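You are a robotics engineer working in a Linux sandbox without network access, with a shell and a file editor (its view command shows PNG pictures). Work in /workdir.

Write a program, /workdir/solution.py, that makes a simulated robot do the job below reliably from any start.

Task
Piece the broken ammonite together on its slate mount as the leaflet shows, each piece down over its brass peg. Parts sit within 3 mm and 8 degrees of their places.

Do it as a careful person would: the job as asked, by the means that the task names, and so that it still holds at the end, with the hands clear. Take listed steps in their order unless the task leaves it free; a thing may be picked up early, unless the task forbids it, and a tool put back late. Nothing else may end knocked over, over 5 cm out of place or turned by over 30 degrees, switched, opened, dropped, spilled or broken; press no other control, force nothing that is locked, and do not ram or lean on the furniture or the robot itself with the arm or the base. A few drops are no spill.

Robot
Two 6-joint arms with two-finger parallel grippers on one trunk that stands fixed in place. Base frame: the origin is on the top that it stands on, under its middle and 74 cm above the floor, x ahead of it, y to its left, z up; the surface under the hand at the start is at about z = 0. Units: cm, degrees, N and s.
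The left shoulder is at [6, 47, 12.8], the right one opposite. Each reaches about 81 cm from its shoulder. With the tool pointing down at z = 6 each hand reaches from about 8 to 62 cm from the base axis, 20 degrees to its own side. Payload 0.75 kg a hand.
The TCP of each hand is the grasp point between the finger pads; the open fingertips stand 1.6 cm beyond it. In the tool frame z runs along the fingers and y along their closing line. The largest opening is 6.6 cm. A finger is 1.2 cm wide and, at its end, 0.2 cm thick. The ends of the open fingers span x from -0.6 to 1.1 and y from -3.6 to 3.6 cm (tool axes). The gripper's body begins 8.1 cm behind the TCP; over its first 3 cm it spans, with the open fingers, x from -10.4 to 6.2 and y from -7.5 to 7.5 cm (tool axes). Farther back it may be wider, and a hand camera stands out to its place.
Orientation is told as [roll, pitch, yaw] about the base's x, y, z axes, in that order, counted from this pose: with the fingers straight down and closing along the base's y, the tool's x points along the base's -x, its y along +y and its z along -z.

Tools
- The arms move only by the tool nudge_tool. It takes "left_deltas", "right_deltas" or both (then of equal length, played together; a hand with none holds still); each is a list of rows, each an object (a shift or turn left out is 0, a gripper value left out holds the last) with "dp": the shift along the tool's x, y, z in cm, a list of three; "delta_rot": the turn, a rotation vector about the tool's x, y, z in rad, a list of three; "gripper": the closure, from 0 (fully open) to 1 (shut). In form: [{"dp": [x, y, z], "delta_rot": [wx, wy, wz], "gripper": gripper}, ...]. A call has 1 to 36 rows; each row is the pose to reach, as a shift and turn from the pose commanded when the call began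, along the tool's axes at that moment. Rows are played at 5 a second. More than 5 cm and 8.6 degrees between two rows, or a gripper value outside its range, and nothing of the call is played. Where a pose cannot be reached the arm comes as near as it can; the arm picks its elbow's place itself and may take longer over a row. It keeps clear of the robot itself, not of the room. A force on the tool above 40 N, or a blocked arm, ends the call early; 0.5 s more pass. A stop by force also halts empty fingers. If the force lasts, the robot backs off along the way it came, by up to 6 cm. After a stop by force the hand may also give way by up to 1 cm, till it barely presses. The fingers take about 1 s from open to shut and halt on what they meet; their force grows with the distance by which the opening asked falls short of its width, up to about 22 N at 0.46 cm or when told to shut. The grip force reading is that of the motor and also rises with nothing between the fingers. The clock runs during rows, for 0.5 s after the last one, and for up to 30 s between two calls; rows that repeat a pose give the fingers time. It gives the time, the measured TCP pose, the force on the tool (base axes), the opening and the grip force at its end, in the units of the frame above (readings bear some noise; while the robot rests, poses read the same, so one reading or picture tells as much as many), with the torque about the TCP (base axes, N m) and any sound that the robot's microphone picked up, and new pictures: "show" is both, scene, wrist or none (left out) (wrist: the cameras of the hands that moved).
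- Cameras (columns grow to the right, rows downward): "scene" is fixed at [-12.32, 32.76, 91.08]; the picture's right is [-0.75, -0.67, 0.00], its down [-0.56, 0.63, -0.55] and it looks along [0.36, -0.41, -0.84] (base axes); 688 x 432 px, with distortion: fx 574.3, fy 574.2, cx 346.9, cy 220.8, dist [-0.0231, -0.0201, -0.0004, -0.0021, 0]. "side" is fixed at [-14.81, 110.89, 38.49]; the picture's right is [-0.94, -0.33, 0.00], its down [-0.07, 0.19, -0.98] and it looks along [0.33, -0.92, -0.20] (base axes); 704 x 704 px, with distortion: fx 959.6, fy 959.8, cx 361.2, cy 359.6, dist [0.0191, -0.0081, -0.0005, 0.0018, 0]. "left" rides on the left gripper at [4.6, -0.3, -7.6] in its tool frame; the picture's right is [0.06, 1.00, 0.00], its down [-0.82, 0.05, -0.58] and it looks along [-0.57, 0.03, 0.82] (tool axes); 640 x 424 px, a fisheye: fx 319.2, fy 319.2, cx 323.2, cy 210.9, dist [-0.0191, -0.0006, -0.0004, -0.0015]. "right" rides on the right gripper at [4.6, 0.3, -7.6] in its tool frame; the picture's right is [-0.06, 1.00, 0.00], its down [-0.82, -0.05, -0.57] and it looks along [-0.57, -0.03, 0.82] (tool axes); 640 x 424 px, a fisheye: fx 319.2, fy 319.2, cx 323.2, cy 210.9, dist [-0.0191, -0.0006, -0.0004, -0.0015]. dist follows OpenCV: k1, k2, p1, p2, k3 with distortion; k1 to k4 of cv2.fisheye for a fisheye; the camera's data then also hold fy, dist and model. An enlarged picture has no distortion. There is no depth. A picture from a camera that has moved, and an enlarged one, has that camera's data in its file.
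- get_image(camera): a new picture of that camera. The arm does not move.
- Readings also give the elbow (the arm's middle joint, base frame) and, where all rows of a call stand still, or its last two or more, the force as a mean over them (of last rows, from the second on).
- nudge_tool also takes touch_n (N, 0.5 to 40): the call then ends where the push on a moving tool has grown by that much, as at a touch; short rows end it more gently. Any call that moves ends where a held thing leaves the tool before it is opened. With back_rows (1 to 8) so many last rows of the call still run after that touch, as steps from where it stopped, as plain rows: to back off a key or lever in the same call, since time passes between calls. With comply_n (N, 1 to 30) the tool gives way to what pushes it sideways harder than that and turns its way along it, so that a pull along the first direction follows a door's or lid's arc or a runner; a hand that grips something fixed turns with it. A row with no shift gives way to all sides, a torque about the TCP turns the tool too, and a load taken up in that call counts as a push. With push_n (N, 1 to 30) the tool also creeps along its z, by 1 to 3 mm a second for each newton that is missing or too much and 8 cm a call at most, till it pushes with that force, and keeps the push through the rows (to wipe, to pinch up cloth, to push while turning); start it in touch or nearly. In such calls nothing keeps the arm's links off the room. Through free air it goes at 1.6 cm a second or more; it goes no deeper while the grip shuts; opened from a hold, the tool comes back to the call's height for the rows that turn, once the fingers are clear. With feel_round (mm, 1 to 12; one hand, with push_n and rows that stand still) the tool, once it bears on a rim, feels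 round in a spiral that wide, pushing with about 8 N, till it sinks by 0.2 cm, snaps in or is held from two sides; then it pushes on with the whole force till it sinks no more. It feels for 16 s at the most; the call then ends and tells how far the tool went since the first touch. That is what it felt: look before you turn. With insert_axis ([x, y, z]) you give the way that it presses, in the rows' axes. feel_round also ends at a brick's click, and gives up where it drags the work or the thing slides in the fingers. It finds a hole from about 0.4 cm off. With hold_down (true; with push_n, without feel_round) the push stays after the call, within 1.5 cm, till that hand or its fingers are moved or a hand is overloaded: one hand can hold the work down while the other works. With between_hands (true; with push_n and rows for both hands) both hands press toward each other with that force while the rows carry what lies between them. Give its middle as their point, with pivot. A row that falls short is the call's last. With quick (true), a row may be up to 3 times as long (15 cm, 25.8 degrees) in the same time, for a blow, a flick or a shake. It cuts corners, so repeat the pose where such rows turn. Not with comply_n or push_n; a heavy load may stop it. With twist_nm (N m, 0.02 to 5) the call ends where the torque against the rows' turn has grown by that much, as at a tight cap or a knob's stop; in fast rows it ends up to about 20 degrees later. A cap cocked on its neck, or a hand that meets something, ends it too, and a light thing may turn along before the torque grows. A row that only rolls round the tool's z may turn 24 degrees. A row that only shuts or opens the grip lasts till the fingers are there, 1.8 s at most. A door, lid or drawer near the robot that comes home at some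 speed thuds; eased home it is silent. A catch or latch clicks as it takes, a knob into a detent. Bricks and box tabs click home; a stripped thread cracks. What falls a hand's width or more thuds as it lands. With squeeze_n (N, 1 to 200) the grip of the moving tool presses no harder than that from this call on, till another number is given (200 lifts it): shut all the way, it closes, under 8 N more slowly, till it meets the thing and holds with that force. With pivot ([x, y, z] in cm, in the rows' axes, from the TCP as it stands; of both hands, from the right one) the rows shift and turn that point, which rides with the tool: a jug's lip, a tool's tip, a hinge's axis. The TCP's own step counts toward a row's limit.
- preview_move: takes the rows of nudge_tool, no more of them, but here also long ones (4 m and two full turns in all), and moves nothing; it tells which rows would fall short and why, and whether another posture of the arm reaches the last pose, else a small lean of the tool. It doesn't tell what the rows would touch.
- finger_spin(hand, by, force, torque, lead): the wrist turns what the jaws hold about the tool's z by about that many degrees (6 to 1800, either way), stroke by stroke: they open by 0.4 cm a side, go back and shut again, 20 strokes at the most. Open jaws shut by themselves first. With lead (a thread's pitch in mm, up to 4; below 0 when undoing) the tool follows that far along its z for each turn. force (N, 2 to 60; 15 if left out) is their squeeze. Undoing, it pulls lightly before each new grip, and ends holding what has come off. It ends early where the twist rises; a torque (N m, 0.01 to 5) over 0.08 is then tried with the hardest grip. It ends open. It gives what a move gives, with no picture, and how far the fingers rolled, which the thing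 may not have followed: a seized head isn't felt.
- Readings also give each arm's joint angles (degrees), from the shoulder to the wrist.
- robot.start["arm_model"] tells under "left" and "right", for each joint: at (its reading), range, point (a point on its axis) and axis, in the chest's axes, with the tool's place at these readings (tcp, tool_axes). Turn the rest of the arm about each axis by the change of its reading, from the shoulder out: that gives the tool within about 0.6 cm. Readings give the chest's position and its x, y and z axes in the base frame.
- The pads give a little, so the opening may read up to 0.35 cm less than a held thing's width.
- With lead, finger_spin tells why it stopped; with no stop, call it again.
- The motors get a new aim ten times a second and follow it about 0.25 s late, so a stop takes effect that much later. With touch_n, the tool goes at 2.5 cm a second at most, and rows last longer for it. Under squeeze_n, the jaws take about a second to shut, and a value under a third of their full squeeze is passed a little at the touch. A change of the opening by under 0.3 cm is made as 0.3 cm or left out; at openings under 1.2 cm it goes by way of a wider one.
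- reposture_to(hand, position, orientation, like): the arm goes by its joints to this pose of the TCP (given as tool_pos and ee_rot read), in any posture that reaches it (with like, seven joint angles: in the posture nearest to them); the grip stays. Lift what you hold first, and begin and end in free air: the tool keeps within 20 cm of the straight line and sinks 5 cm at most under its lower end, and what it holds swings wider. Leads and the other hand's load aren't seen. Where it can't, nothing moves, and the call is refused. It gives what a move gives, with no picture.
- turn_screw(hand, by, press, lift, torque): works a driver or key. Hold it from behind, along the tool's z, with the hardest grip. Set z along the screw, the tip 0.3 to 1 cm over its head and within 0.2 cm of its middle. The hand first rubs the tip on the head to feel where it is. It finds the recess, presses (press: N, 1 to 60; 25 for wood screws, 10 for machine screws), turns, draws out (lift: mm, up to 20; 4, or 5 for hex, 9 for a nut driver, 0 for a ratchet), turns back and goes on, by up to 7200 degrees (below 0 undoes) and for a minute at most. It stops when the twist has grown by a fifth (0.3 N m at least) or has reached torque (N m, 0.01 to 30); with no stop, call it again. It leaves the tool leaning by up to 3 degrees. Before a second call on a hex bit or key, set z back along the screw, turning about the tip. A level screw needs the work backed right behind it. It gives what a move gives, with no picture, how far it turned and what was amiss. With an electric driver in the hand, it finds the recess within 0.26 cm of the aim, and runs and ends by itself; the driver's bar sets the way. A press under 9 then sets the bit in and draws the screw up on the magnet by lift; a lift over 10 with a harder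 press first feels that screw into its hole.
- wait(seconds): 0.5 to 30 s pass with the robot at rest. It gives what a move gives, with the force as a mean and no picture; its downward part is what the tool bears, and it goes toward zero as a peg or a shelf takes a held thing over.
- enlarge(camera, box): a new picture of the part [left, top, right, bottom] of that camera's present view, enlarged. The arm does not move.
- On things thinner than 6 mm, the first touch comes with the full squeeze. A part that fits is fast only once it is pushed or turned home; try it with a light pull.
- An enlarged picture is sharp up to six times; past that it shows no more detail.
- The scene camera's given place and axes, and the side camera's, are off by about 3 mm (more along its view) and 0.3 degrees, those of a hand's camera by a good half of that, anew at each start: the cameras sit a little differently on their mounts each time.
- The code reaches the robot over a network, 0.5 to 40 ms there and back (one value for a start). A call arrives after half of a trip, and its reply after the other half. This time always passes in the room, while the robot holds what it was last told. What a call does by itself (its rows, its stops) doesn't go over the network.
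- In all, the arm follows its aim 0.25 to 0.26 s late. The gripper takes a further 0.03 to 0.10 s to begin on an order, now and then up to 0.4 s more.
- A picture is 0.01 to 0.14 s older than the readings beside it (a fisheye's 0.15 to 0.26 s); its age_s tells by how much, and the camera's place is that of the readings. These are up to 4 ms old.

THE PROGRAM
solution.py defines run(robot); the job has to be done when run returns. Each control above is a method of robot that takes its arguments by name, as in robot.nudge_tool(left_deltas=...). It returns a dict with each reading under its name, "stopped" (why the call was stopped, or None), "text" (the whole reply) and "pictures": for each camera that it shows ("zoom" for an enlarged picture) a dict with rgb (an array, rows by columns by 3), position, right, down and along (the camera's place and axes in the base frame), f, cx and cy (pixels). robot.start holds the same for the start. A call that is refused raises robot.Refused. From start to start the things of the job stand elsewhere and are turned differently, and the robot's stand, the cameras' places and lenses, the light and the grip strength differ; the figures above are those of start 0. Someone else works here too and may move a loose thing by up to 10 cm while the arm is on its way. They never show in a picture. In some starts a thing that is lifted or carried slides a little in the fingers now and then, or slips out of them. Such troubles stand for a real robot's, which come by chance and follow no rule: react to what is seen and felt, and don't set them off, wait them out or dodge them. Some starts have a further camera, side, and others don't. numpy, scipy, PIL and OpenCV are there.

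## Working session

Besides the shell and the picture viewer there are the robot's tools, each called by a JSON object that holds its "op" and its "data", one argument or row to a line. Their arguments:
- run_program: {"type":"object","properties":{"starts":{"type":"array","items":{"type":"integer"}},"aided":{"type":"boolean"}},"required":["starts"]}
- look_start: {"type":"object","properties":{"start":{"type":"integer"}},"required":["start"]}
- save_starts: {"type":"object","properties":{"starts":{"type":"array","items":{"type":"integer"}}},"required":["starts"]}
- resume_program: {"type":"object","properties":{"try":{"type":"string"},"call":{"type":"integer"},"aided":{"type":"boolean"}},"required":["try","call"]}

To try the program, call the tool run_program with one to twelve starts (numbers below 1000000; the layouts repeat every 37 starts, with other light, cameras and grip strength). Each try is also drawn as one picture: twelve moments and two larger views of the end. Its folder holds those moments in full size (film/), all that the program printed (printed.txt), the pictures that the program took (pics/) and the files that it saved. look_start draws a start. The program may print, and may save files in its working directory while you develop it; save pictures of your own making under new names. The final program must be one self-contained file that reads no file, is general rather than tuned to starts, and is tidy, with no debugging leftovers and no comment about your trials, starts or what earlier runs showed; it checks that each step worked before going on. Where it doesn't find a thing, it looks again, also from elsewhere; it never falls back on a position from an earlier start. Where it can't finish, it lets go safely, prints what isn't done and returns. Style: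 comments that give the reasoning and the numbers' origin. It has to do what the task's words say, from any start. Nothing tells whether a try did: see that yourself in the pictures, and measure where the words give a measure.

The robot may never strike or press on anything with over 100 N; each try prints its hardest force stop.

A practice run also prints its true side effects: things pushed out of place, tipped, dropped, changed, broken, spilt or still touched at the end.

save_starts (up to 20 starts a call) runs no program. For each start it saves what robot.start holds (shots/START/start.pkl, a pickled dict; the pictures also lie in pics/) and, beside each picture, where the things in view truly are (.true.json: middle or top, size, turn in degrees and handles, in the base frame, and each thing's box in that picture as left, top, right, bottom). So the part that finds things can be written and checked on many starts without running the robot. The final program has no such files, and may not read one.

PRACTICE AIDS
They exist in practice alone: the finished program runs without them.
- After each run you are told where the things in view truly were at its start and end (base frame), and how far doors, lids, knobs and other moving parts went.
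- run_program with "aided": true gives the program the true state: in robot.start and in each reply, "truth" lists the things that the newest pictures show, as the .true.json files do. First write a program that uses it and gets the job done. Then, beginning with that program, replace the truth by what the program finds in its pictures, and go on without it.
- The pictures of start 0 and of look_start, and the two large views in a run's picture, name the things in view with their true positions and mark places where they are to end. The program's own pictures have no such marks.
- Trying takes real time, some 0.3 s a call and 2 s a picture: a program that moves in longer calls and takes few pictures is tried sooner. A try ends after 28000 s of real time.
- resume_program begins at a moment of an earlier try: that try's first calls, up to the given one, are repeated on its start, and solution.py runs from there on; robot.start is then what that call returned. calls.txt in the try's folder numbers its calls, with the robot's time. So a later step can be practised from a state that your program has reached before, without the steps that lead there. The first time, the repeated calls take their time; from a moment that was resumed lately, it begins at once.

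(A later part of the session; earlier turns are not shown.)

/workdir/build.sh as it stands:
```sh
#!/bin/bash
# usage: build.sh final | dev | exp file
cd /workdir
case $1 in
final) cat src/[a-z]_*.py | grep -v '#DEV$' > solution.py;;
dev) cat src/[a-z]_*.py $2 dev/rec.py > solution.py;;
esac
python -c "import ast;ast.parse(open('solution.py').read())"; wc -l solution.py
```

```bash
cd /workdir; grep -v -E "survey|over |in hand|mount |down |calibrated|inspect" runs/011_start117/notes.txt | cut -c1-150 | sed -n 1,30p; grep -B7 -A3 -E "STOPPED|look like" runs/011_start118/notes.txt | cut -c1-150; grep -B3 -E "get down" runs/011_start118/notes.txt | cut -c1-150; cat dev/show.py
```

```text
[47] PLAN 0 left lean 4.29 opening 4.12 seat
[51] sight 0 0.97 [35.14 18.13  0.74] tilt 0.94 roll 0.94 moved 0.44
[54] at grasp [ 0.06  0.01 -0.07] 4.11
[61] INJECTED DROP 0 [31.37 10.33  2.22]
[61] SETBACK piece 1 injected drop
[69] sight 0 0.95 [33.13 13.46  1.94] tilt 175.46 roll 177.18 moved 6.74
[69] PLAN 0 left lean 32.41 opening 2.92 [25.41 -9.92  3.42] tilt 90.00
[74] sight 0 0.97 [33.12 13.5   1.97] tilt 177.71 roll 179.16 moved 0.10
[77] at grasp [ 0.46  0.49 -0.94] 2.94
[85] sight 0 0.97 [33.14 13.21  1.98] tilt 169.92 roll 170.18 moved 0.39
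[85] PLAN 0 left lean 36.12 opening 2.92 [25.41 -9.92  3.42] tilt 90.00
[90] sight 0 0.84 [33.14 13.25  1.93] tilt 170.66 roll 170.90 moved 0.09
[93] at grasp [ 0.43  0.5  -1.43] 2.82
[115] sight 0 0.73 [32.99 13.21  2.04] tilt 168.83 roll 170.65 moved 0.42
[115] PLAN 0 left lean 48.01 opening 2.92 [35.72 -9.18  3.42] tilt 90.00
[120] sight 0 0.95 [33.2  13.24  1.92] tilt 172.43 roll 172.73 moved 0.44
[123] at grasp [-1.45 -0.35 -0.56] 2.94
[131] sight 0 0.97 [33.11 13.23  1.94] tilt 170.30 roll 170.46 moved 0.13
[131] PLAN 0 left lean 14.61 opening 2.92 [ 28.2  -10.26   3.65] tilt 180.00
[135] sight 0 0.90 [33.14 13.25  1.86] tilt 170.51 roll 171.50 moved 0.18
[138] at grasp [ 0.01  0.   -1.44] 2.82
[146] sight 0 0.96 [33.16 13.23  1.94] tilt 170.43 roll 170.92 moved 0.14
[146] PLAN 0 left lean 33.59 opening 2.92 [25.41 -9.92  3.42] tilt 90.00
[151] sight 0 0.88 [33.12 13.27  1.96] tilt 171.67 roll 172.07 moved 0.06
[154] at grasp [ 0.63  0.41 -1.15] 2.88
[162] sight 0 0.94 [33.14 13.23  2.04] tilt 171.09 roll 171.39 moved 0.11
[162] PLAN 0 left lean 21.14 opening 2.92 [ 30.2  -10.18   3.65] tilt 180.00
[166] sight 0 0.96 [33.19 13.2   2.02] tilt 167.88 roll 168.55 moved 0.12
[169] at grasp [ 0.12 -0.1  -1.34] 2.97
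[177] sight 0 0.95 [33.17 13.23  1.96] tilt 170.28 roll 170.57 moved 0.16
[64] INJECTED DROP 0 [30.33 -2.78  2.39]
[64] SETBACK piece 1 injected drop
[72] sight 0 0.94 [27.   -3.12  3.7 ] tilt 146.22 roll -146.24 moved 6.16
[72] PLAN 0 left lean 45.03 opening 2.92 [ 30.5  -13.94   3.42] tilt 90.00
[77] sight 0 0.88 [26.94 -3.18  3.71] tilt 147.31 roll -147.31 moved 0.10
[80] at grasp [ 0.46 -0.01 -0.34] 2.90
[82] in hand 1.85 [-0.03 -0.03 -0.13 -0.12  0.1   2.25] 0.69 1.00
[83] STOPPED stopped in row 5 (left hand): the held thing left the tool; the commanded pose is now the measured one
[83] SETBACK piece 1 the left arm was stopped: stopped in row 5 (left hand): the held thing left the tool; the commanded pose is now the measured one
[91] sight 0 0.94 [26.37 -4.17  3.49] tilt 179.89 roll -179.98 moved 3.21
[91] PLAN 0 right lean 0.11 opening 4.12 [ 38.96 -14.65   3.65] tilt 180.00
[96] sight 0 0.96 [26.33 -4.24  3.58] tilt 176.93 roll -178.69 moved 0.23
[99] at grasp [-0.06 -0.05 -0.03] 4.10
[101] in hand 1.98 [ 0.02 -0.07  0.04 -0.15 -0.09  3.05] 0.78 0.92
[103] STOPPED stopped in row 5 (right hand): the held thing left the tool; the commanded pose is now the measured one
[103] SETBACK piece 1 the right arm was stopped: stopped in row 5 (right hand): the held thing left the tool; the commanded pose is now the measured o
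[111] sight 0 0.97 [25.52 -5.44  3.61] tilt 179.04 roll 179.70 moved 3.31
[111] PLAN 0 left lean 35.14 opening 4.12 [ 28.17 -14.29   3.42] tilt 90.00
--
[396] PLAN 3 right lean 8.83 opening 3.50 [ 29.37 -15.35   2.56] tilt 39.00
[401] sight 3 0.60 [24.6  10.29  3.4 ] tilt 116.22 roll 116.23 moved 6.57
[407] sight 3 0.96 [24.89 10.71  2.  ] tilt 95.62 roll -95.66 moved 0.21
[407] PLAN 3 right lean 8.13 opening 3.50 [ 29.37 -15.35   2.56] tilt 39.00
[412] sight 3 0.97 [24.88 10.73  1.75] tilt 93.63 roll -93.64 moved 0.39
[415] at grasp [ 0.12 -0.07 -0.72] 3.58
[417] in hand 2.44 [-0.03 -0.13 -0.07  0.02  0.29  2.79] 0.82 0.99
[419] STOPPED stopped in row 4 (right hand): the held thing left the tool; the commanded pose is now the measured one
[419] SETBACK piece 4 the right arm was stopped: stopped in row 4 (right hand): the held thing left the tool; the commanded pose is now the measured o
[427] sight 3 0.97 [24.3  10.85  1.99] tilt 96.30 roll -96.35 moved 3.76
[427] PLAN 3 left lean 8.53 opening 3.50 [ 28.37 -14.38   2.56] tilt 39.00
[432] sight 3 0.99 [24.31 10.95  1.81] tilt 94.75 roll -94.78 moved 0.28
[435] at grasp [ 0.15 -0.03 -0.18] 3.46
[437] in hand 2.44 [-0.04 -0.07 -0.08  0.58  0.05  1.24] 0.81 0.92
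[439] STOPPED stopped in row 6 (left hand): the held thing left the tool; the commanded pose is now the measured one
[439] SETBACK piece 4 the left arm was stopped: stopped in row 6 (left hand): the held thing left the tool; the commanded pose is now the measured one
[447] sight 3 0.95 [24.8  10.94  1.91] tilt 97.89 roll -97.94 moved 5.68
[447] PLAN 3 right lean 9.68 opening 3.50 [ 29.37 -15.35   2.56] tilt 39.00
--
[563] survey right 4 5:[ 25.27 -25.76   0.96] 6:[26.42 16.1   0.8 ] 7:[42.83 25.21  1.1 ] 8:[ 47.17 -38.92   1.13]
[565] survey right 4 5:[ 25.27 -25.76   0.96] 6:[26.42 16.1   0.8 ] 7:[42.83 25.21  1.1 ] 8:[ 47.17 -38.92   1.13]
[565] PLAN 4 right lean 1.44 opening 4.93 seat
[569] sight 4 0.68 [34.93 -3.36  3.33] tilt 3.79 roll 2.17 moved 0.32
[572] at grasp [ 0.05  0.03 -0.14] 4.90
[574] in hand 2.88 [-0.05 -0.03 -0.04 -0.   -0.07  0.49] 0.55 0.55
[576] in hand 2.88 [-0.   -0.01 -0.   -0.06 -0.09  0.18] 0.43 0.43
[576] SETBACK piece 5 what the fingers hold does not look like it
[580] laid [-0.03  0.08 -0.03 -0.08  0.33 -0.04] -0.03
[591] sight 4 0.67 [34.89 -4.07  3.09] tilt 7.11 roll 6.53 moved 0.94
[593] survey right 1 5:[ 25.19 -25.8    1.02]
[213] PLAN 1 right lean 5.99 opening 4.29 seat
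[218] sight 1 0.92 [30.18  1.18  1.54] tilt 4.00 roll -2.67 moved 0.22
[221] at grasp [-0.12  0.02 -1.38] 4.32
[221] SETBACK piece 2 the fingers did not get down beside it
--
[229] PLAN 1 right lean 6.00 opening 4.29 seat
[233] sight 1 0.97 [30.21  1.16  1.56] tilt 0.24 roll 0.10 moved 0.09
[236] at grasp [ 0.12 -0.08 -1.41] 4.32
[236] SETBACK piece 2 the fingers did not get down beside it
from lib import *
d=sys.argv[1]; log,files=runviews(d); ims=[];lab=[]; sc=float(sys.argv[2])
for i in map(int,sys.argv[3:]):
    i=min(files,key=lambda j:abs(j-i)); v=getview(log,files,i); im=cv2.resize(bgr(v),None,fx=sc,fy=sc,interpolation=cv2.INTER_CUBIC if sc>1 else cv2.INTER_AREA)
    for key in ('held','sits'):
        for e in log[i][3].get(key,[]):
            for a in contour_samples(v,e['k'],e['pose'])[0]: cv2.circle(im,tuple(map(int,((a+.5)*sc-.5).round())),1 if sc>1 else 0,(255,0,255),-1)
    if sc>1: im=im[:int(330*sc),int(160*sc):int(480*sc)]
    ims.append(im); lab.append(i)
mont(ims,min(int(1800/ims[0].shape[1]),len(ims)),'v/a.png',1,lab)
```

```bash
cd /workdir/dev; python show.py 011_start118 1.4 72 82 101 218 233 412 417 437 569 574 576 591; cp v/a.png v/b.png; python show.py 011_start117 1.4 65 69 74 135; grep -n "INJECTED DROP 5" -A3 ../runs/011_start118/notes.txt | cut -c1-150
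```

```text
266:[679] INJECTED DROP 5 [33.42 -3.58  2.36]
267-[679] SETBACK piece 6 injected drop
268-[687] sight 5 0.66 [33.26 -3.89  3.53] tilt 5.15 roll -1.74 moved 2.26
269-[689] survey right 0
```

View /workdir/dev/v/b.png

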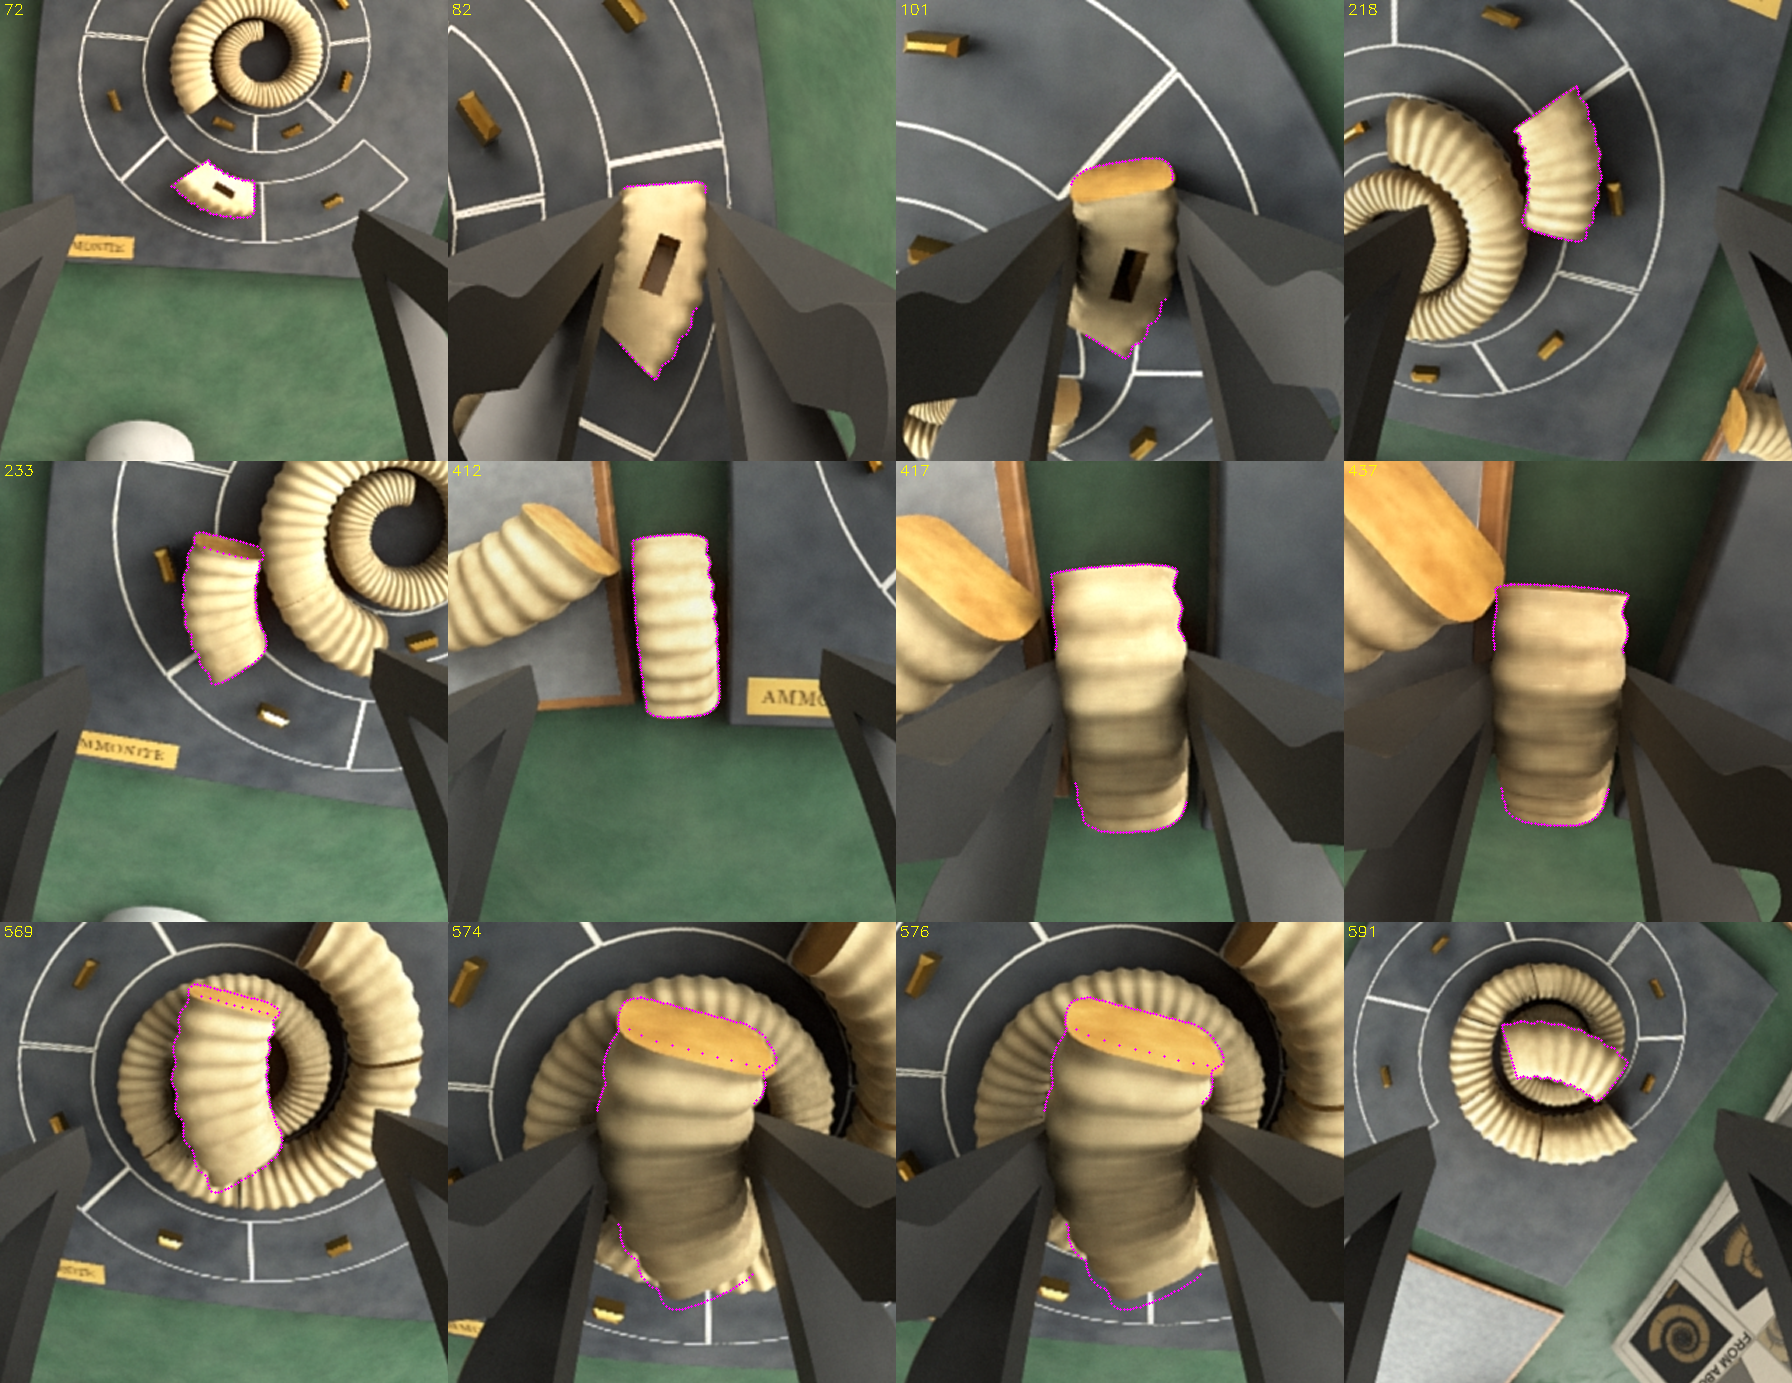

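View /workdir/dev/v/a.png

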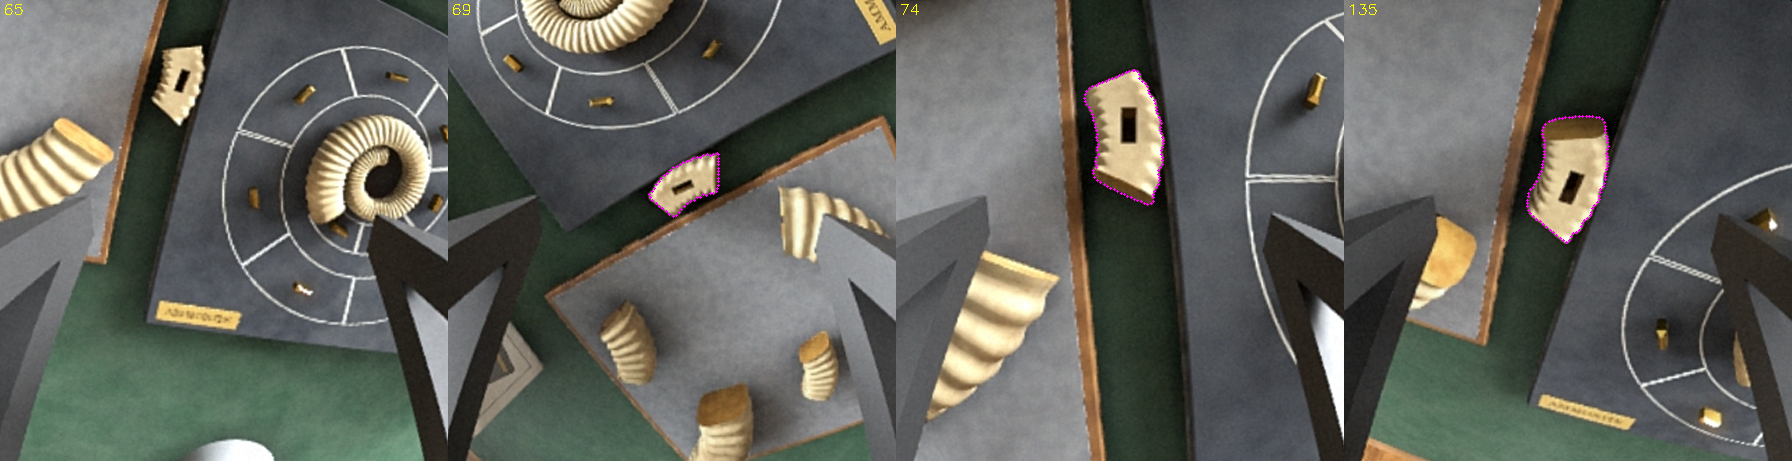

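```bash
cd /workdir; ./build.sh dev
```

```text
1403 solution.py
```

{"op": "run_program", "data": {
  "starts": [119,120,121,122,123,124,125,126,127,128,129,130],
  "aided": true
}}

```text
start 119: the program ran to its end; ended at 701 s after 391 calls; force stops 0; side effects: none; picture: runs/012_start119/film.png
truly, at the start (base frame, cm): slate mount middle [24.9, 4.2, 1.8], turned -171.0 degrees; ammonite piece middle [38.6, -28.5, 2.8], turned -15.0 degrees; ammonite piece middle [39.4, 35.9, 2.7], turned 10.0 degrees; ammonite piece middle [26.1, 27.4, 2.5], turned -110.0 degrees; ammonite piece middle [26.5, -16.3, 2.4], turned 21.0 degrees; ammonite piece middle [43.9, -14.3, 2.2], turned 158.0 degrees; ammonite piece middle [40.8, 24.7, 2.1], turned -111.0 degrees; ammonite piece middle [25.7, -29.7, 2.0], turned -30.0 degrees; ammonite piece middle [26.7, 37.7, 1.9], turned 160.0 degrees; ammonite piece middle [34.5, 26.6, 1.8], turned -75.0 degrees; fossil board middle [33.5, -23.5, 0.4], turned -90.0 degrees; fossil board middle [33.5, 31.5, 0.4], turned -90.0 degrees; ammonite leaflet middle [61.8, 5.7, 13.3], turned -92.0 degrees
truly, at the end (base frame, cm): slate mount middle [24.9, 4.2, 1.8], turned -171.0 degrees; ammonite piece middle [19.6, 9.2, 3.6], turned 47.0 degrees; ammonite piece middle [27.2, 11.4, 3.5], turned -4.0 degrees; ammonite piece middle [32.9, 7.4, 3.3], turned -57.0 degrees; ammonite piece middle [33.3, 1.1, 3.2], turned -111.0 degrees; ammonite piece middle [29.0, -2.6, 3.0], turned -162.0 degrees; ammonite piece middle [23.8, -1.7, 2.9], turned 147.0 degrees; ammonite piece middle [21.7, 2.5, 2.8], turned 96.0 degrees; ammonite piece middle [23.6, 6.2, 2.7], turned 43.0 degrees; ammonite piece middle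 [27.2, 7.0, 2.6], turned -8.0 degrees; duster middle [29.7, -49.6, 2.3], its own corners [[35.3, -48.7, 0.1], [30.0, -58.4, 0.8], [25.6, -58.2, 0.1], [31.3, -38.8, 0.9]], 19% lying open; fossil board middle [33.5, 31.5, 0.4], turned -90.0 degrees; fossil board middle [33.5, -23.5, 0.4], turned -90.0 degrees
piece 4: it does not go down over its peg
piece 4: the left arm was stopped: stopped in row 7 (left hand): the held thing left the tool; the commanded pose is now the measured one
All nine pieces sit on their pegs.
calls 392 pics 128 cpu 49

start 120: the program ran to its end; ended at 559 s after 334 calls; force stops 0; side effects: none; picture: runs/012_start120/film.png
truly, at the start (base frame, cm): slate mount middle [30.4, -6.9, 1.8], turned -90.0 degrees; ammonite piece middle [37.7, -41.2, 2.8], turned 18.0 degrees; ammonite piece middle [43.5, 27.2, 2.7], turned -31.0 degrees; ammonite piece middle [26.5, 16.9, 2.5], turned -106.0 degrees; ammonite piece middle [26.4, -30.7, 2.4], turned 108.0 degrees; ammonite piece middle [40.9, -28.3, 2.2], turned -144.0 degrees; ammonite piece middle [43.1, 15.8, 2.1], turned 120.0 degrees; ammonite piece middle [25.7, -39.7, 2.0], turned -30.0 degrees; ammonite piece middle [25.9, 25.7, 1.9], turned 167.0 degrees; ammonite piece middle [34.7, 12.6, 1.8], turned -94.0 degrees; fossil board middle [33.5, 21.6, 0.4], turned -86.0 degrees; ammonite leaflet middle [59.3, -9.6, 13.3], turned -92.0 degrees; fossil board middle [33.5, -33.5, 0.4], turned -90.0 degrees
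truly, at the end (base frame, cm): slate mount middle [30.4, -6.9, 1.8], turned -90.0 degrees; ammonite piece middle [24.7, -11.4, 3.6], turned 129.0 degrees; ammonite piece middle [23.6, -3.6, 3.5], turned 76.0 degrees; ammonite piece middle [28.4, 1.5, 3.3], turned 23.0 degrees; ammonite piece middle [34.7, 0.9, 3.2], turned -28.0 degrees; ammonite piece middle [37.8, -4.0, 3.0], turned -79.0 degrees; ammonite piece middle [36.0, -8.8, 2.9], turned -131.0 degrees; ammonite piece middle [31.6, -10.2, 2.8], turned 177.0 degrees; ammonite piece middle [28.2, -8.0, 2.7], turned 125.0 degrees; ammonite piece middle [27.9, -4.2, 2.6], turned 73.0 degrees; duster middle [29.7, -59.6, 2.3], its own corners [[35.3, -58.7, 0.1], [30.0, -68.4, 0.8], [25.6, -68.2, 0.1], [31.3, -48.8, 0.9]], 19% lying open; fossil board middle [33.5, -33.5, 0.4], turned -90.0 degrees; fossil board middle [33.5, 21.6, 0.4], turned -86.0 degrees
All nine pieces sit on their pegs.
calls 335 pics 110 cpu 23

start 121: the program ran to its end; ended at 687 s after 374 calls; force stops 0; side effects: none; picture: runs/012_start121/film.png
truly, at the start (base frame, cm): slate mount middle [28.6, -8.4, 1.8], turned 2.0 degrees; ammonite piece middle [39.3, -40.9, 2.8], turned 6.0 degrees; ammonite piece middle [39.3, 26.0, 2.7], turned 10.0 degrees; ammonite piece middle [27.3, 18.7, 2.5], turned 72.0 degrees; ammonite piece middle [21.6, -28.1, 2.4], turned -31.0 degrees; ammonite piece middle [32.1, -29.7, 2.2], turned 160.0 degrees; ammonite piece middle [40.8, 13.3, 2.1], turned 10.0 degrees; ammonite piece middle [25.8, -39.7, 2.0], turned -30.0 degrees; ammonite piece middle [28.5, 28.7, 1.9], turned -87.0 degrees; ammonite piece middle [44.2, 7.1, 1.0], turned 8.0 degrees; fossil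 board middle [33.5, 21.5, 0.4], turned -90.0 degrees; fossil board middle [33.5, -33.5, 0.4], turned -90.0 degrees; ammonite leaflet middle [62.2, -4.9, 13.3], turned -88.0 degrees
truly, at the end (base frame, cm): slate mount middle [28.6, -8.4, 1.8], turned 2.0 degrees; ammonite piece middle [33.2, -14.0, 3.6], turned -141.0 degrees; ammonite piece middle [25.5, -15.3, 3.5], turned 168.0 degrees; ammonite piece middle [20.3, -10.6, 3.3], turned 115.0 degrees; ammonite piece middle [20.8, -4.2, 3.2], turned 63.0 degrees; ammonite piece middle [25.6, -1.1, 3.0], turned 12.0 degrees; ammonite piece middle [30.4, -2.8, 2.9], turned -40.0 degrees; ammonite piece middle [32.0, -7.1, 2.8], turned -92.0 degrees; ammonite piece middle [29.7, -10.6, 2.7], turned -139.0 degrees; ammonite piece middle [25.9, -10.9, 2.6], turned 162.0 degrees; duster middle [29.7, -59.6, 2.3], its own corners [[35.3, -58.7, 0.1], [30.1, -68.4, 0.8], [25.6, -68.2, 0.1], [31.3, -48.8, 0.9]], 19% lying open; fossil board middle [33.5, -33.5, 0.4], turned -90.0 degrees; fossil board middle [33.5, 21.5, 0.4], turned -90.0 degrees
piece 2: it does not seem to sit in its outline
All nine pieces sit on their pegs.
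calls 375 pics 123 cpu 45

start 122: the program ran to its end; ended at 550 s after 316 calls; force stops 0; side effects: none; picture: runs/012_start122/film.png
truly, at the start (base frame, cm): slate mount middle [32.5, -1.0, 1.8], turned -90.0 degrees; ammonite piece middle [42.7, -34.4, 2.8], turned -47.0 degrees; ammonite piece middle [40.9, 31.4, 2.7], turned -17.0 degrees; ammonite piece middle [26.5, 22.6, 2.5], turned -111.0 degrees; ammonite piece middle [14.3, -17.0, 1.6], turned -6.0 degrees; ammonite piece middle [27.8, -19.7, 2.2], turned -151.0 degrees; ammonite piece middle [44.7, 21.2, 2.1], turned 27.0 degrees; ammonite piece middle [25.7, -34.7, 2.0], turned -30.0 degrees; ammonite piece middle [32.8, 33.6, 1.9], turned -93.0 degrees; ammonite piece middle [33.7, 16.3, 1.8], turned 167.0 degrees; fossil board middle [33.9, 26.6, 0.4], turned -91.0 degrees; ammonite leaflet middle [60.9, 3.0, 13.3], turned -86.0 degrees; fossil board middle [33.5, -28.5, 0.4], turned -90.0 degrees
truly, at the end (base frame, cm): slate mount middle [32.5, -1.0, 1.8], turned -90.0 degrees; ammonite piece middle [26.7, -5.5, 3.6], turned 128.0 degrees; ammonite piece middle [25.7, 2.4, 3.5], turned 77.0 degrees; ammonite piece middle [30.7, 7.4, 3.3], turned 25.0 degrees; ammonite piece middle [36.9, 6.7, 3.2], turned -27.0 degrees; ammonite piece middle [39.9, 1.8, 3.0], turned -79.0 degrees; ammonite piece middle [38.1, -3.0, 2.9], turned -133.0 degrees; ammonite piece middle [33.7, -4.4, 2.8], turned 176.0 degrees; ammonite piece middle [30.3, -2.1, 2.7], turned 124.0 degrees; ammonite piece middle [30.1, 1.7, 2.6], turned 72.0 degrees; duster middle [29.7, -54.6, 2.3], its own corners [[35.3, -53.7, 0.1], [30.0, -63.4, 0.8], [25.6, -63.2, 0.1], [31.3, -43.8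, 0.9]], 19% lying open; fossil board middle [33.5, -28.5, 0.4], turned -90.0 degrees; fossil board middle [33.9, 26.6, 0.4], turned -91.0 degrees
All nine pieces sit on their pegs.
calls 317 pics 107 cpu 33

start 123: the program ran to its end; ended at 611 s after 346 calls; force stops 0; side effects: none; picture: runs/012_start123/film.png
truly, at the start (base frame, cm): slate mount middle [34.2, -11.4, 1.8], turned -89.0 degrees; ammonite piece middle [42.1, -41.6, 2.8], turned 20.0 degrees; ammonite piece middle [45.3, 23.5, 2.7], turned 123.0 degrees; ammonite piece middle [31.7, 7.4, 2.5], turned 8.0 degrees; ammonite piece middle [20.8, -32.0, 2.4], turned -51.0 degrees; ammonite piece middle [39.6, -31.3, 2.2], turned 29.0 degrees; ammonite piece middle [41.8, 9.1, 2.1], turned 133.0 degrees; ammonite piece middle [25.7, -44.7, 2.0], turned -30.0 degrees; ammonite piece middle [29.0, 20.2, 1.9], turned 176.0 degrees; ammonite piece middle [36.1, 16.4, 1.8], turned 155.0 degrees; fossil board middle [33.5, 16.5, 0.4], turned -90.0 degrees; ammonite leaflet middle [60.1, -7.9, 13.3], turned -95.0 degrees; fossil board middle [33.5, -38.5, 0.4], turned -90.0 degrees
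truly, at the end (base frame, cm): slate mount middle [34.2, -11.4, 1.8], turned -89.0 degrees; ammonite piece middle [28.4, -15.9, 3.6], turned 129.0 degrees; ammonite piece middle [27.2, -8.1, 3.5], turned 77.0 degrees; ammonite piece middle [32.0, -3.0, 3.3], turned 25.0 degrees; ammonite piece middle [38.5, -3.6, 3.2], turned -26.0 degrees; ammonite piece middle [41.5, -8.4, 3.0], turned -78.0 degrees; ammonite piece middle [39.8, -13.3, 2.9], turned -130.0 degrees; ammonite piece middle [35.4, -14.7, 2.8], turned 178.0 degrees; ammonite piece middle [32.0, -12.5, 2.7], turned 123.0 degrees; ammonite piece middle [31.6, -8.7, 2.6], turned 74.0 degrees; fossil board middle [33.5, -38.5, 0.4], turned -90.0 degrees; duster middle [29.7, -64.6, 2.3], its own corners [[35.3, -63.7, 0.1], [30.0, -73.4, 0.8], [25.6, -73.2, 0.1], [31.3, -53.8, 0.9]], 19% lying open; fossil board middle [33.5, 16.5, 0.4], turned -90.0 degrees
All nine pieces sit on their pegs.
calls 347 pics 119 cpu 48

start 124: the program ran to its end; ended at 646 s after 376 calls; force stops 0; side effects: none; picture: runs/012_start124/film.png
truly, at the start (base frame, cm): slate mount middle [31.9, -5.6, 1.8], turned 4.0 degrees; ammonite piece middle [48.1, -39.3, 2.5], turned 85.0 degrees; ammonite piece middle [39.7, 26.3, 2.7], turned 8.0 degrees; ammonite piece middle [26.1, 18.3, 2.5], turned -112.0 degrees; ammonite piece middle [26.4, -25.6, 2.4], turned 160.0 degrees; ammonite piece middle [34.5, -35.1, 2.2], turned 80.0 degrees; ammonite piece middle [44.9, 16.0, 2.1], turned 96.0 degrees; ammonite piece middle [25.7, -39.7, 2.0], turned -30.0 degrees; ammonite piece middle [27.1, 28.6, 1.9], turned 158.0 degrees; ammonite piece middle [34.4, 17.2, 1.8], turned -77.0 degrees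; fossil board middle [33.6, 22.1, 0.4], turned -92.0 degrees; ammonite leaflet middle [59.9, 0.3, 13.3], turned -95.0 degrees; fossil board middle [33.5, -33.5, 0.4], turned -90.0 degrees
truly, at the end (base frame, cm): slate mount middle [31.9, -5.5, 1.8], turned 4.0 degrees; ammonite piece middle [36.7, -11.0, 3.6], turned -138.0 degrees; ammonite piece middle [28.9, -12.5, 3.5], turned 170.0 degrees; ammonite piece middle [23.7, -8.0, 3.3], turned 118.0 degrees; ammonite piece middle [24.0, -1.6, 3.2], turned 65.0 degrees; ammonite piece middle [28.7, 1.7, 3.0], turned 14.0 degrees; ammonite piece middle [33.6, 0.2, 2.9], turned -39.0 degrees; ammonite piece middle [35.2, -4.2, 2.8], turned -89.0 degrees; ammonite piece middle [33.1, -7.8, 2.7], turned -142.0 degrees; ammonite piece middle [29.4, -8.2, 2.6], turned 165.0 degrees; duster middle [29.7, -59.6, 2.3], its own corners [[35.3, -58.7, 0.1], [30.0, -68.4, 0.8], [25.6, -68.2, 0.1], [31.3, -48.8, 0.9]], 19% lying open; fossil board middle [33.5, -33.5, 0.4], turned -90.0 degrees; fossil board middle [33.6, 22.1, 0.4], turned -92.0 degrees
All nine pieces sit on their pegs.
calls 377 pics 122 cpu 48

start 125: the program ran to its end; ended at 557 s after 328 calls; force stops 0; side effects: none; picture: runs/012_start125/film.png
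truly, at the start (base frame, cm): slate mount middle [28.0, -6.2, 1.8], turned -90.0 degrees; ammonite piece middle [46.2, -39.1, 2.8], turned 6.0 degrees; ammonite piece middle [44.7, 26.8, 2.7], turned 11.0 degrees; ammonite piece middle [26.6, 16.6, 2.5], turned -69.0 degrees; ammonite piece middle [22.7, -27.5, 2.4], turned 17.0 degrees; ammonite piece middle [43.4, -27.1, 2.2], turned -31.0 degrees; ammonite piece middle [39.9, 14.7, 2.1], turned 98.0 degrees; ammonite piece middle [25.8, -40.9, 2.0], turned -26.0 degrees; ammonite piece middle [28.3, 26.0, 1.9], turned 108.0 degrees; ammonite piece middle [34.4, 16.6, 1.8], turned -88.0 degrees; fossil board middle [33.8, 23.4, 0.4], turned -91.0 degrees; ammonite leaflet middle [61.5, 1.8, 13.3], turned -89.0 degrees; fossil board middle [33.0, -34.1, 0.4], turned -86.0 degrees
truly, at the end (base frame, cm): slate mount middle [28.0, -6.2, 1.8], turned -90.0 degrees; ammonite piece middle [22.2, -10.7, 3.6], turned 128.0 degrees; ammonite piece middle [21.1, -2.8, 3.5], turned 77.0 degrees; ammonite piece middle [26.1, 2.1, 3.3], turned 24.0 degrees; ammonite piece middle [32.3, 1.5, 3.2], turned -28.0 degrees; ammonite piece middle [35.4, -3.3, 3.0], turned -80.0 degrees; ammonite piece middle [33.5, -8.2, 2.9], turned -131.0 degrees; ammonite piece middle [29.1, -9.6, 2.8], turned 178.0 degrees; ammonite piece middle [25.8, -7.2, 2.7], turned 123.0 degrees; ammonite piece middle [25.5, -3.5, 2.6], turned 73.0 degrees; duster middle [29.7, -59.6, 2.3], its own corners [[35.3, -58.7, 0.1], [30.1, -68.4, 0.8], [25.6, -68.2, 0.1], [31.3, -48.8, 0.9]], 19% lying open; fossil board middle [33.0, -34.1, 0.4], turned -86.0 degrees; fossil board middle [33.8, 23.4, 0.4], turned -91.0 degrees
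All nine pieces sit on their pegs.
calls 329 pics 110 cpu 26

start 126: the program ran to its end; ended at 557 s after 309 calls; force stops 0; side effects: none; picture: runs/012_start126/film.png
truly, at the start (base frame, cm): slate mount middle [34.0, -4.9, 1.8], turned -4.0 degrees; ammonite piece middle [46.0, -39.7, 2.8], turned -161.0 degrees; ammonite piece middle [44.3, 26.6, 2.7], turned 173.0 degrees; ammonite piece middle [26.1, 17.4, 2.5], turned -110.0 degrees; ammonite piece middle [26.3, -21.1, 1.9], turned -175.0 degrees; ammonite piece middle [42.8, -27.9, 2.2], turned 39.0 degrees; ammonite piece middle [40.5, 16.4, 2.1], turned -95.0 degrees; ammonite piece middle [12.6, -23.3, 1.2], turned -116.0 degrees; ammonite piece middle [26.7, 27.7, 1.9], turned 160.0 degrees; ammonite piece middle [34.5, 16.6, 1.8], turned -75.0 degrees; fossil board middle [33.5, 21.5, 0.4], turned -90.0 degrees; ammonite leaflet middle [61.1, 0.9, 13.3], turned -88.0 degrees; fossil board middle [33.5, -33.5, 0.4], turned -90.0 degrees
truly, at the end (base frame, cm): slate mount middle [34.0, -4.9, 1.8], turned -4.0 degrees; ammonite piece middle [38.0, -10.9, 3.6], turned -145.0 degrees; ammonite piece middle [30.2, -11.5, 3.5], turned 161.0 degrees; ammonite piece middle [25.5, -6.2, 3.3], turned 109.0 degrees; ammonite piece middle [26.6, 0.1, 3.2], turned 58.0 degrees; ammonite piece middle [31.7, 2.7, 3.0], turned 6.0 degrees; ammonite piece middle [36.4, 0.5, 2.9], turned -45.0 degrees; ammonite piece middle [37.5, -3.9, 2.8], turned -97.0 degrees; ammonite piece middle [34.8, -7.2, 2.7], turned -149.0 degrees; ammonite piece middle [31.1, -7.2, 2.6], turned 158.0 degrees; duster middle [29.7, -59.6, 2.3], its own corners [[35.3, -58.7, 0.1], [30.0, -68.4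, 0.8], [25.6, -68.2, 0.1], [31.3, -48.8, 0.9]], 19% lying open; fossil board middle [33.5, -33.5, 0.4], turned -90.0 degrees; fossil board middle [33.5, 21.5, 0.4], turned -90.0 degrees
All nine pieces sit on their pegs.
calls 310 pics 109 cpu 34

start 127: the program ran to its end; ended at 2129 s after 805 calls; force stops 1, the hardest at 40 N; side effects: none; picture: runs/012_start127/film.png
truly, at the start (base frame, cm): slate mount middle [32.1, -6.6, 1.8], turned 6.0 degrees; ammonite piece middle [47.9, -37.4, 2.7], turned -8.0 degrees; ammonite piece middle [36.2, 27.1, 2.7], turned -15.0 degrees; ammonite piece middle [34.4, 19.6, 2.5], turned 3.0 degrees; ammonite piece middle [22.0, -24.2, 2.4], turned -1.0 degrees; ammonite piece middle [34.7, -34.1, 2.2], turned 145.0 degrees; ammonite piece middle [43.7, 18.0, 2.1], turned -170.0 degrees; ammonite piece middle [25.8, -39.7, 2.0], turned -30.0 degrees; ammonite piece middle [26.1, 26.6, 1.9], turned 162.0 degrees; ammonite piece middle [34.8, 11.6, 1.8], turned 162.0 degrees; fossil board middle [33.2, 20.7, 0.4], turned -88.0 degrees; ammonite leaflet middle [62.0, -3.6, 13.3], turned -90.0 degrees; fossil board middle [33.5, -33.5, 0.4], turned -90.0 degrees
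truly, at the end (base frame, cm): slate mount middle [33.4, -10.9, 1.8], turned 2.0 degrees; ammonite piece middle [48.0, -37.5, 2.7], turned -7.0 degrees; ammonite piece middle [36.4, 27.3, 2.7], turned -16.0 degrees; ammonite piece middle [42.0, 4.4, 3.5], turned -11.0 degrees; ammonite piece middle [25.5, -6.8, 3.2], turned 64.0 degrees; ammonite piece middle [30.2, -3.6, 3.0], turned 9.0 degrees; ammonite piece middle [35.2, -5.2, 2.9], turned -37.0 degrees; ammonite piece middle [36.7, -9.5, 2.8], turned -90.0 degrees; ammonite piece middle [34.5, -13.1, 2.7], turned -141.0 degrees; ammonite piece middle [30.8, -13.5, 2.6], turned 160.0 degrees; duster middle [29.7, -59.6, 2.3], its own corners [[35.3, -58.7, 0.1], [30.1, -68.4, 0.8], [25.6, -68.2, 0.1], [31.3, -48.8, 0.9]], 19% lying open; fossil board middle [33.5, -34.1, 0.4], turned -88.0 degrees; fossil board middle [33.2, 20.7, 0.4], turned -88.0 degrees
piece 6: the right arm was stopped: stopped in row 5 (right hand): the held thing left the tool; the commanded pose is now the measured one
piece 7: the left arm was stopped: stopped in row 5 (left hand): the held thing left the tool; the commanded pose is now the measured one
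piece 7: the left arm was stopped: stopped in row 6 (left hand): the force on the tool passed its limit at 40 N (the readings are from after the stop); the commanded pose is now the measured one
piece 7: its pose is not the same from one look to the next
piece 7: it is nowhere to be seen
piece 7: it is nowhere to be seen
piece 7: it is nowhere to be seen
piece 7: it is nowhere to be seen
piece 7: it is nowhere to be seen
Not done: pieces [7, 8, 9] (1 is the smallest) are not seated.
calls 806 pics 331 cpu 697

start 128: the program ran to its end; ended at 583 s after 325 calls; force stops 0; side effects: none; picture: runs/012_start128/film.png
truly, at the start (base frame, cm): slate mount middle [31.8, -5.6, 1.8], turned -90.0 degrees; ammonite piece middle [36.2, -39.4, 2.8], turned 131.0 degrees; ammonite piece middle [45.3, 27.2, 2.7], turned -120.0 degrees; ammonite piece middle [26.1, 17.4, 2.5], turned -110.0 degrees; ammonite piece middle [20.1, -28.7, 2.4], turned -172.0 degrees; ammonite piece middle [31.7, -26.4, 2.2], turned 48.0 degrees; ammonite piece middle [42.3, 16.3, 2.1], turned 80.0 degrees; ammonite piece middle [26.1, -38.7, 2.0], turned -179.0 degrees; ammonite piece middle [26.7, 27.7, 1.9], turned 160.0 degrees; ammonite piece middle [34.2, 21.2, 1.8], turned 18.0 degrees; fossil board middle [33.5, 21.5, 0.4], turned -90.0 degrees; ammonite leaflet middle [61.0, -4.1, 13.3], turned -92.0 degrees; fossil board middle [33.2, -34.8, 0.4], turned -86.0 degrees
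truly, at the end (base frame, cm): slate mount middle [31.8, -5.6, 1.8], turned -90.0 degrees; ammonite piece middle [26.0, -10.0, 3.6], turned 129.0 degrees; ammonite piece middle [24.9, -2.3, 3.5], turned 76.0 degrees; ammonite piece middle [29.8, 2.8, 3.3], turned 25.0 degrees; ammonite piece middle [36.1, 2.2, 3.2], turned -28.0 degrees; ammonite piece middle [39.2, -2.7, 3.0], turned -79.0 degrees; ammonite piece middle [37.4, -7.6, 2.9], turned -131.0 degrees; ammonite piece middle [33.0, -9.0, 2.8], turned 176.0 degrees; ammonite piece middle [29.5, -6.6, 2.7], turned 125.0 degrees; ammonite piece middle [29.3, -2.8, 2.6], turned 72.0 degrees; duster middle [29.7, -59.6, 2.3], its own corners [[35.3, -58.7, 0.1], [30.1, -68.4, 0.8], [25.6, -68.2, 0.1], [31.3, -48.8, 0.9]], 19% lying open; fossil board middle [33.2, -34.8, 0.4], turned -86.0 degrees; fossil board middle [33.5, 21.5, 0.4], turned -90.0 degrees
piece 8: the left arm was stopped: stopped in row 5 (left hand): the held thing left the tool; the commanded pose is now the measured one
All nine pieces sit on their pegs.
calls 326 pics 110 cpu 40

start 129: the program ran to its end; ended at 596 s after 331 calls; force stops 0; side effects: none; picture: runs/012_start129/film.png
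truly, at the start (base frame, cm): slate mount middle [32.5, -1.0, 1.8], turned -90.0 degrees; ammonite piece middle [42.0, -35.3, 2.8], turned 5.0 degrees; ammonite piece middle [39.3, 31.0, 2.7], turned 10.0 degrees; ammonite piece middle [26.1, 22.4, 2.5], turned -110.0 degrees; ammonite piece middle [17.3, -20.8, 1.6], turned -103.0 degrees; ammonite piece middle [35.6, -19.0, 2.2], turned -27.0 degrees; ammonite piece middle [38.3, 17.3, 2.1], turned -122.0 degrees; ammonite piece middle [25.8, -34.7, 2.0], turned -30.0 degrees; ammonite piece middle [26.7, 32.7, 1.9], turned 160.0 degrees; ammonite piece middle [36.3, 24.4, 1.8], turned 171.0 degrees; fossil board middle [33.5, 26.5, 0.4], turned -90.0 degrees; ammonite leaflet middle [61.3, 0.1, 13.3], turned -85.0 degrees; fossil board middle [33.5, -28.5, 0.4], turned -90.0 degrees
truly, at the end (base frame, cm): slate mount middle [32.5, -1.0, 1.8], turned -90.0 degrees; ammonite piece middle [26.8, -5.4, 3.6], turned 128.0 degrees; ammonite piece middle [25.6, 2.4, 3.5], turned 76.0 degrees; ammonite piece middle [30.6, 7.4, 3.3], turned 25.0 degrees; ammonite piece middle [37.0, 6.7, 3.2], turned -27.0 degrees; ammonite piece middle [39.9, 1.8, 3.0], turned -78.0 degrees; ammonite piece middle [38.2, -3.0, 2.9], turned -132.0 degrees; ammonite piece middle [33.7, -4.4, 2.8], turned 176.0 degrees; ammonite piece middle [30.3, -2.0, 2.7], turned 124.0 degrees; ammonite piece middle [30.1, 1.7, 2.6], turned 75.0 degrees; duster middle [29.7, -54.6, 2.3], its own corners [[35.3, -53.7, 0.1], [30.1, -63.4, 0.8], [25.6, -63.2, 0.1], [31.3, -43.8, 0.9]], 19% lying open; fossil board middle [33.5, -28.5, 0.4], turned -90.0 degrees; fossil board middle [33.5, 26.5, 0.4], turned -90.0 degrees
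piece 1: it does not seem to sit in its outline
All nine pieces sit on their pegs.
calls 332 pics 112 cpu 39

start 130: the program ran to its end; ended at 579 s after 323 calls; force stops 0; side effects: none; picture: runs/012_start130/film.png
truly, at the start (base frame, cm): slate mount middle [32.5, -6.0, 1.8], turned -90.0 degrees; ammonite piece middle [46.4, -38.3, 2.8], turned 180.0 degrees; ammonite piece middle [36.1, 25.5, 2.7], turned 157.0 degrees; ammonite piece middle [26.1, 17.4, 2.5], turned -110.0 degrees; ammonite piece middle [16.0, -27.0, 1.6], turned -81.0 degrees; ammonite piece middle [42.4, -23.0, 2.2], turned 2.0 degrees; ammonite piece middle [44.5, 11.5, 2.1], turned 155.0 degrees; ammonite piece middle [25.8, -39.7, 2.0], turned -30.0 degrees; ammonite piece middle [26.7, 27.7, 1.9], turned 160.0 degrees; ammonite piece middle [34.5, 16.6, 1.8], turned -75.0 degrees; ammonite leaflet middle [60.9, -9.5, 13.3], turned -87.0 degrees; fossil board middle [33.5, 21.5, 0.4], turned -90.0 degrees; fossil board middle [33.5, -33.5, 0.4], turned -90.0 degrees
truly, at the end (base frame, cm): slate mount middle [32.5, -6.0, 1.8], turned -90.0 degrees; ammonite piece middle [26.7, -10.4, 3.6], turned 128.0 degrees; ammonite piece middle [25.7, -2.7, 3.5], turned 77.0 degrees; ammonite piece middle [30.5, 2.4, 3.3], turned 24.0 degrees; ammonite piece middle [36.9, 1.8, 3.2], turned -27.0 degrees; ammonite piece middle [39.9, -3.1, 3.0], turned -80.0 degrees; ammonite piece middle [38.1, -7.9, 2.9], turned -132.0 degrees; ammonite piece middle [33.7, -9.4, 2.8], turned 177.0 degrees; ammonite piece middle [30.3, -7.0, 2.7], turned 126.0 degrees; ammonite piece middle [30.0, -3.3, 2.6], turned 73.0 degrees; duster middle [29.7, -59.6, 2.3],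 its own corners [[35.3, -58.7, 0.1], [30.1, -68.4, 0.8], [25.6, -68.2, 0.1], [31.3, -48.8, 0.9]], 19% lying open; fossil board middle [33.5, -33.5, 0.4], turned -90.0 degrees; fossil board middle [33.5, 21.5, 0.4], turned -90.0 degrees
All nine pieces sit on their pegs.
calls 324 pics 110 cpu 41
```

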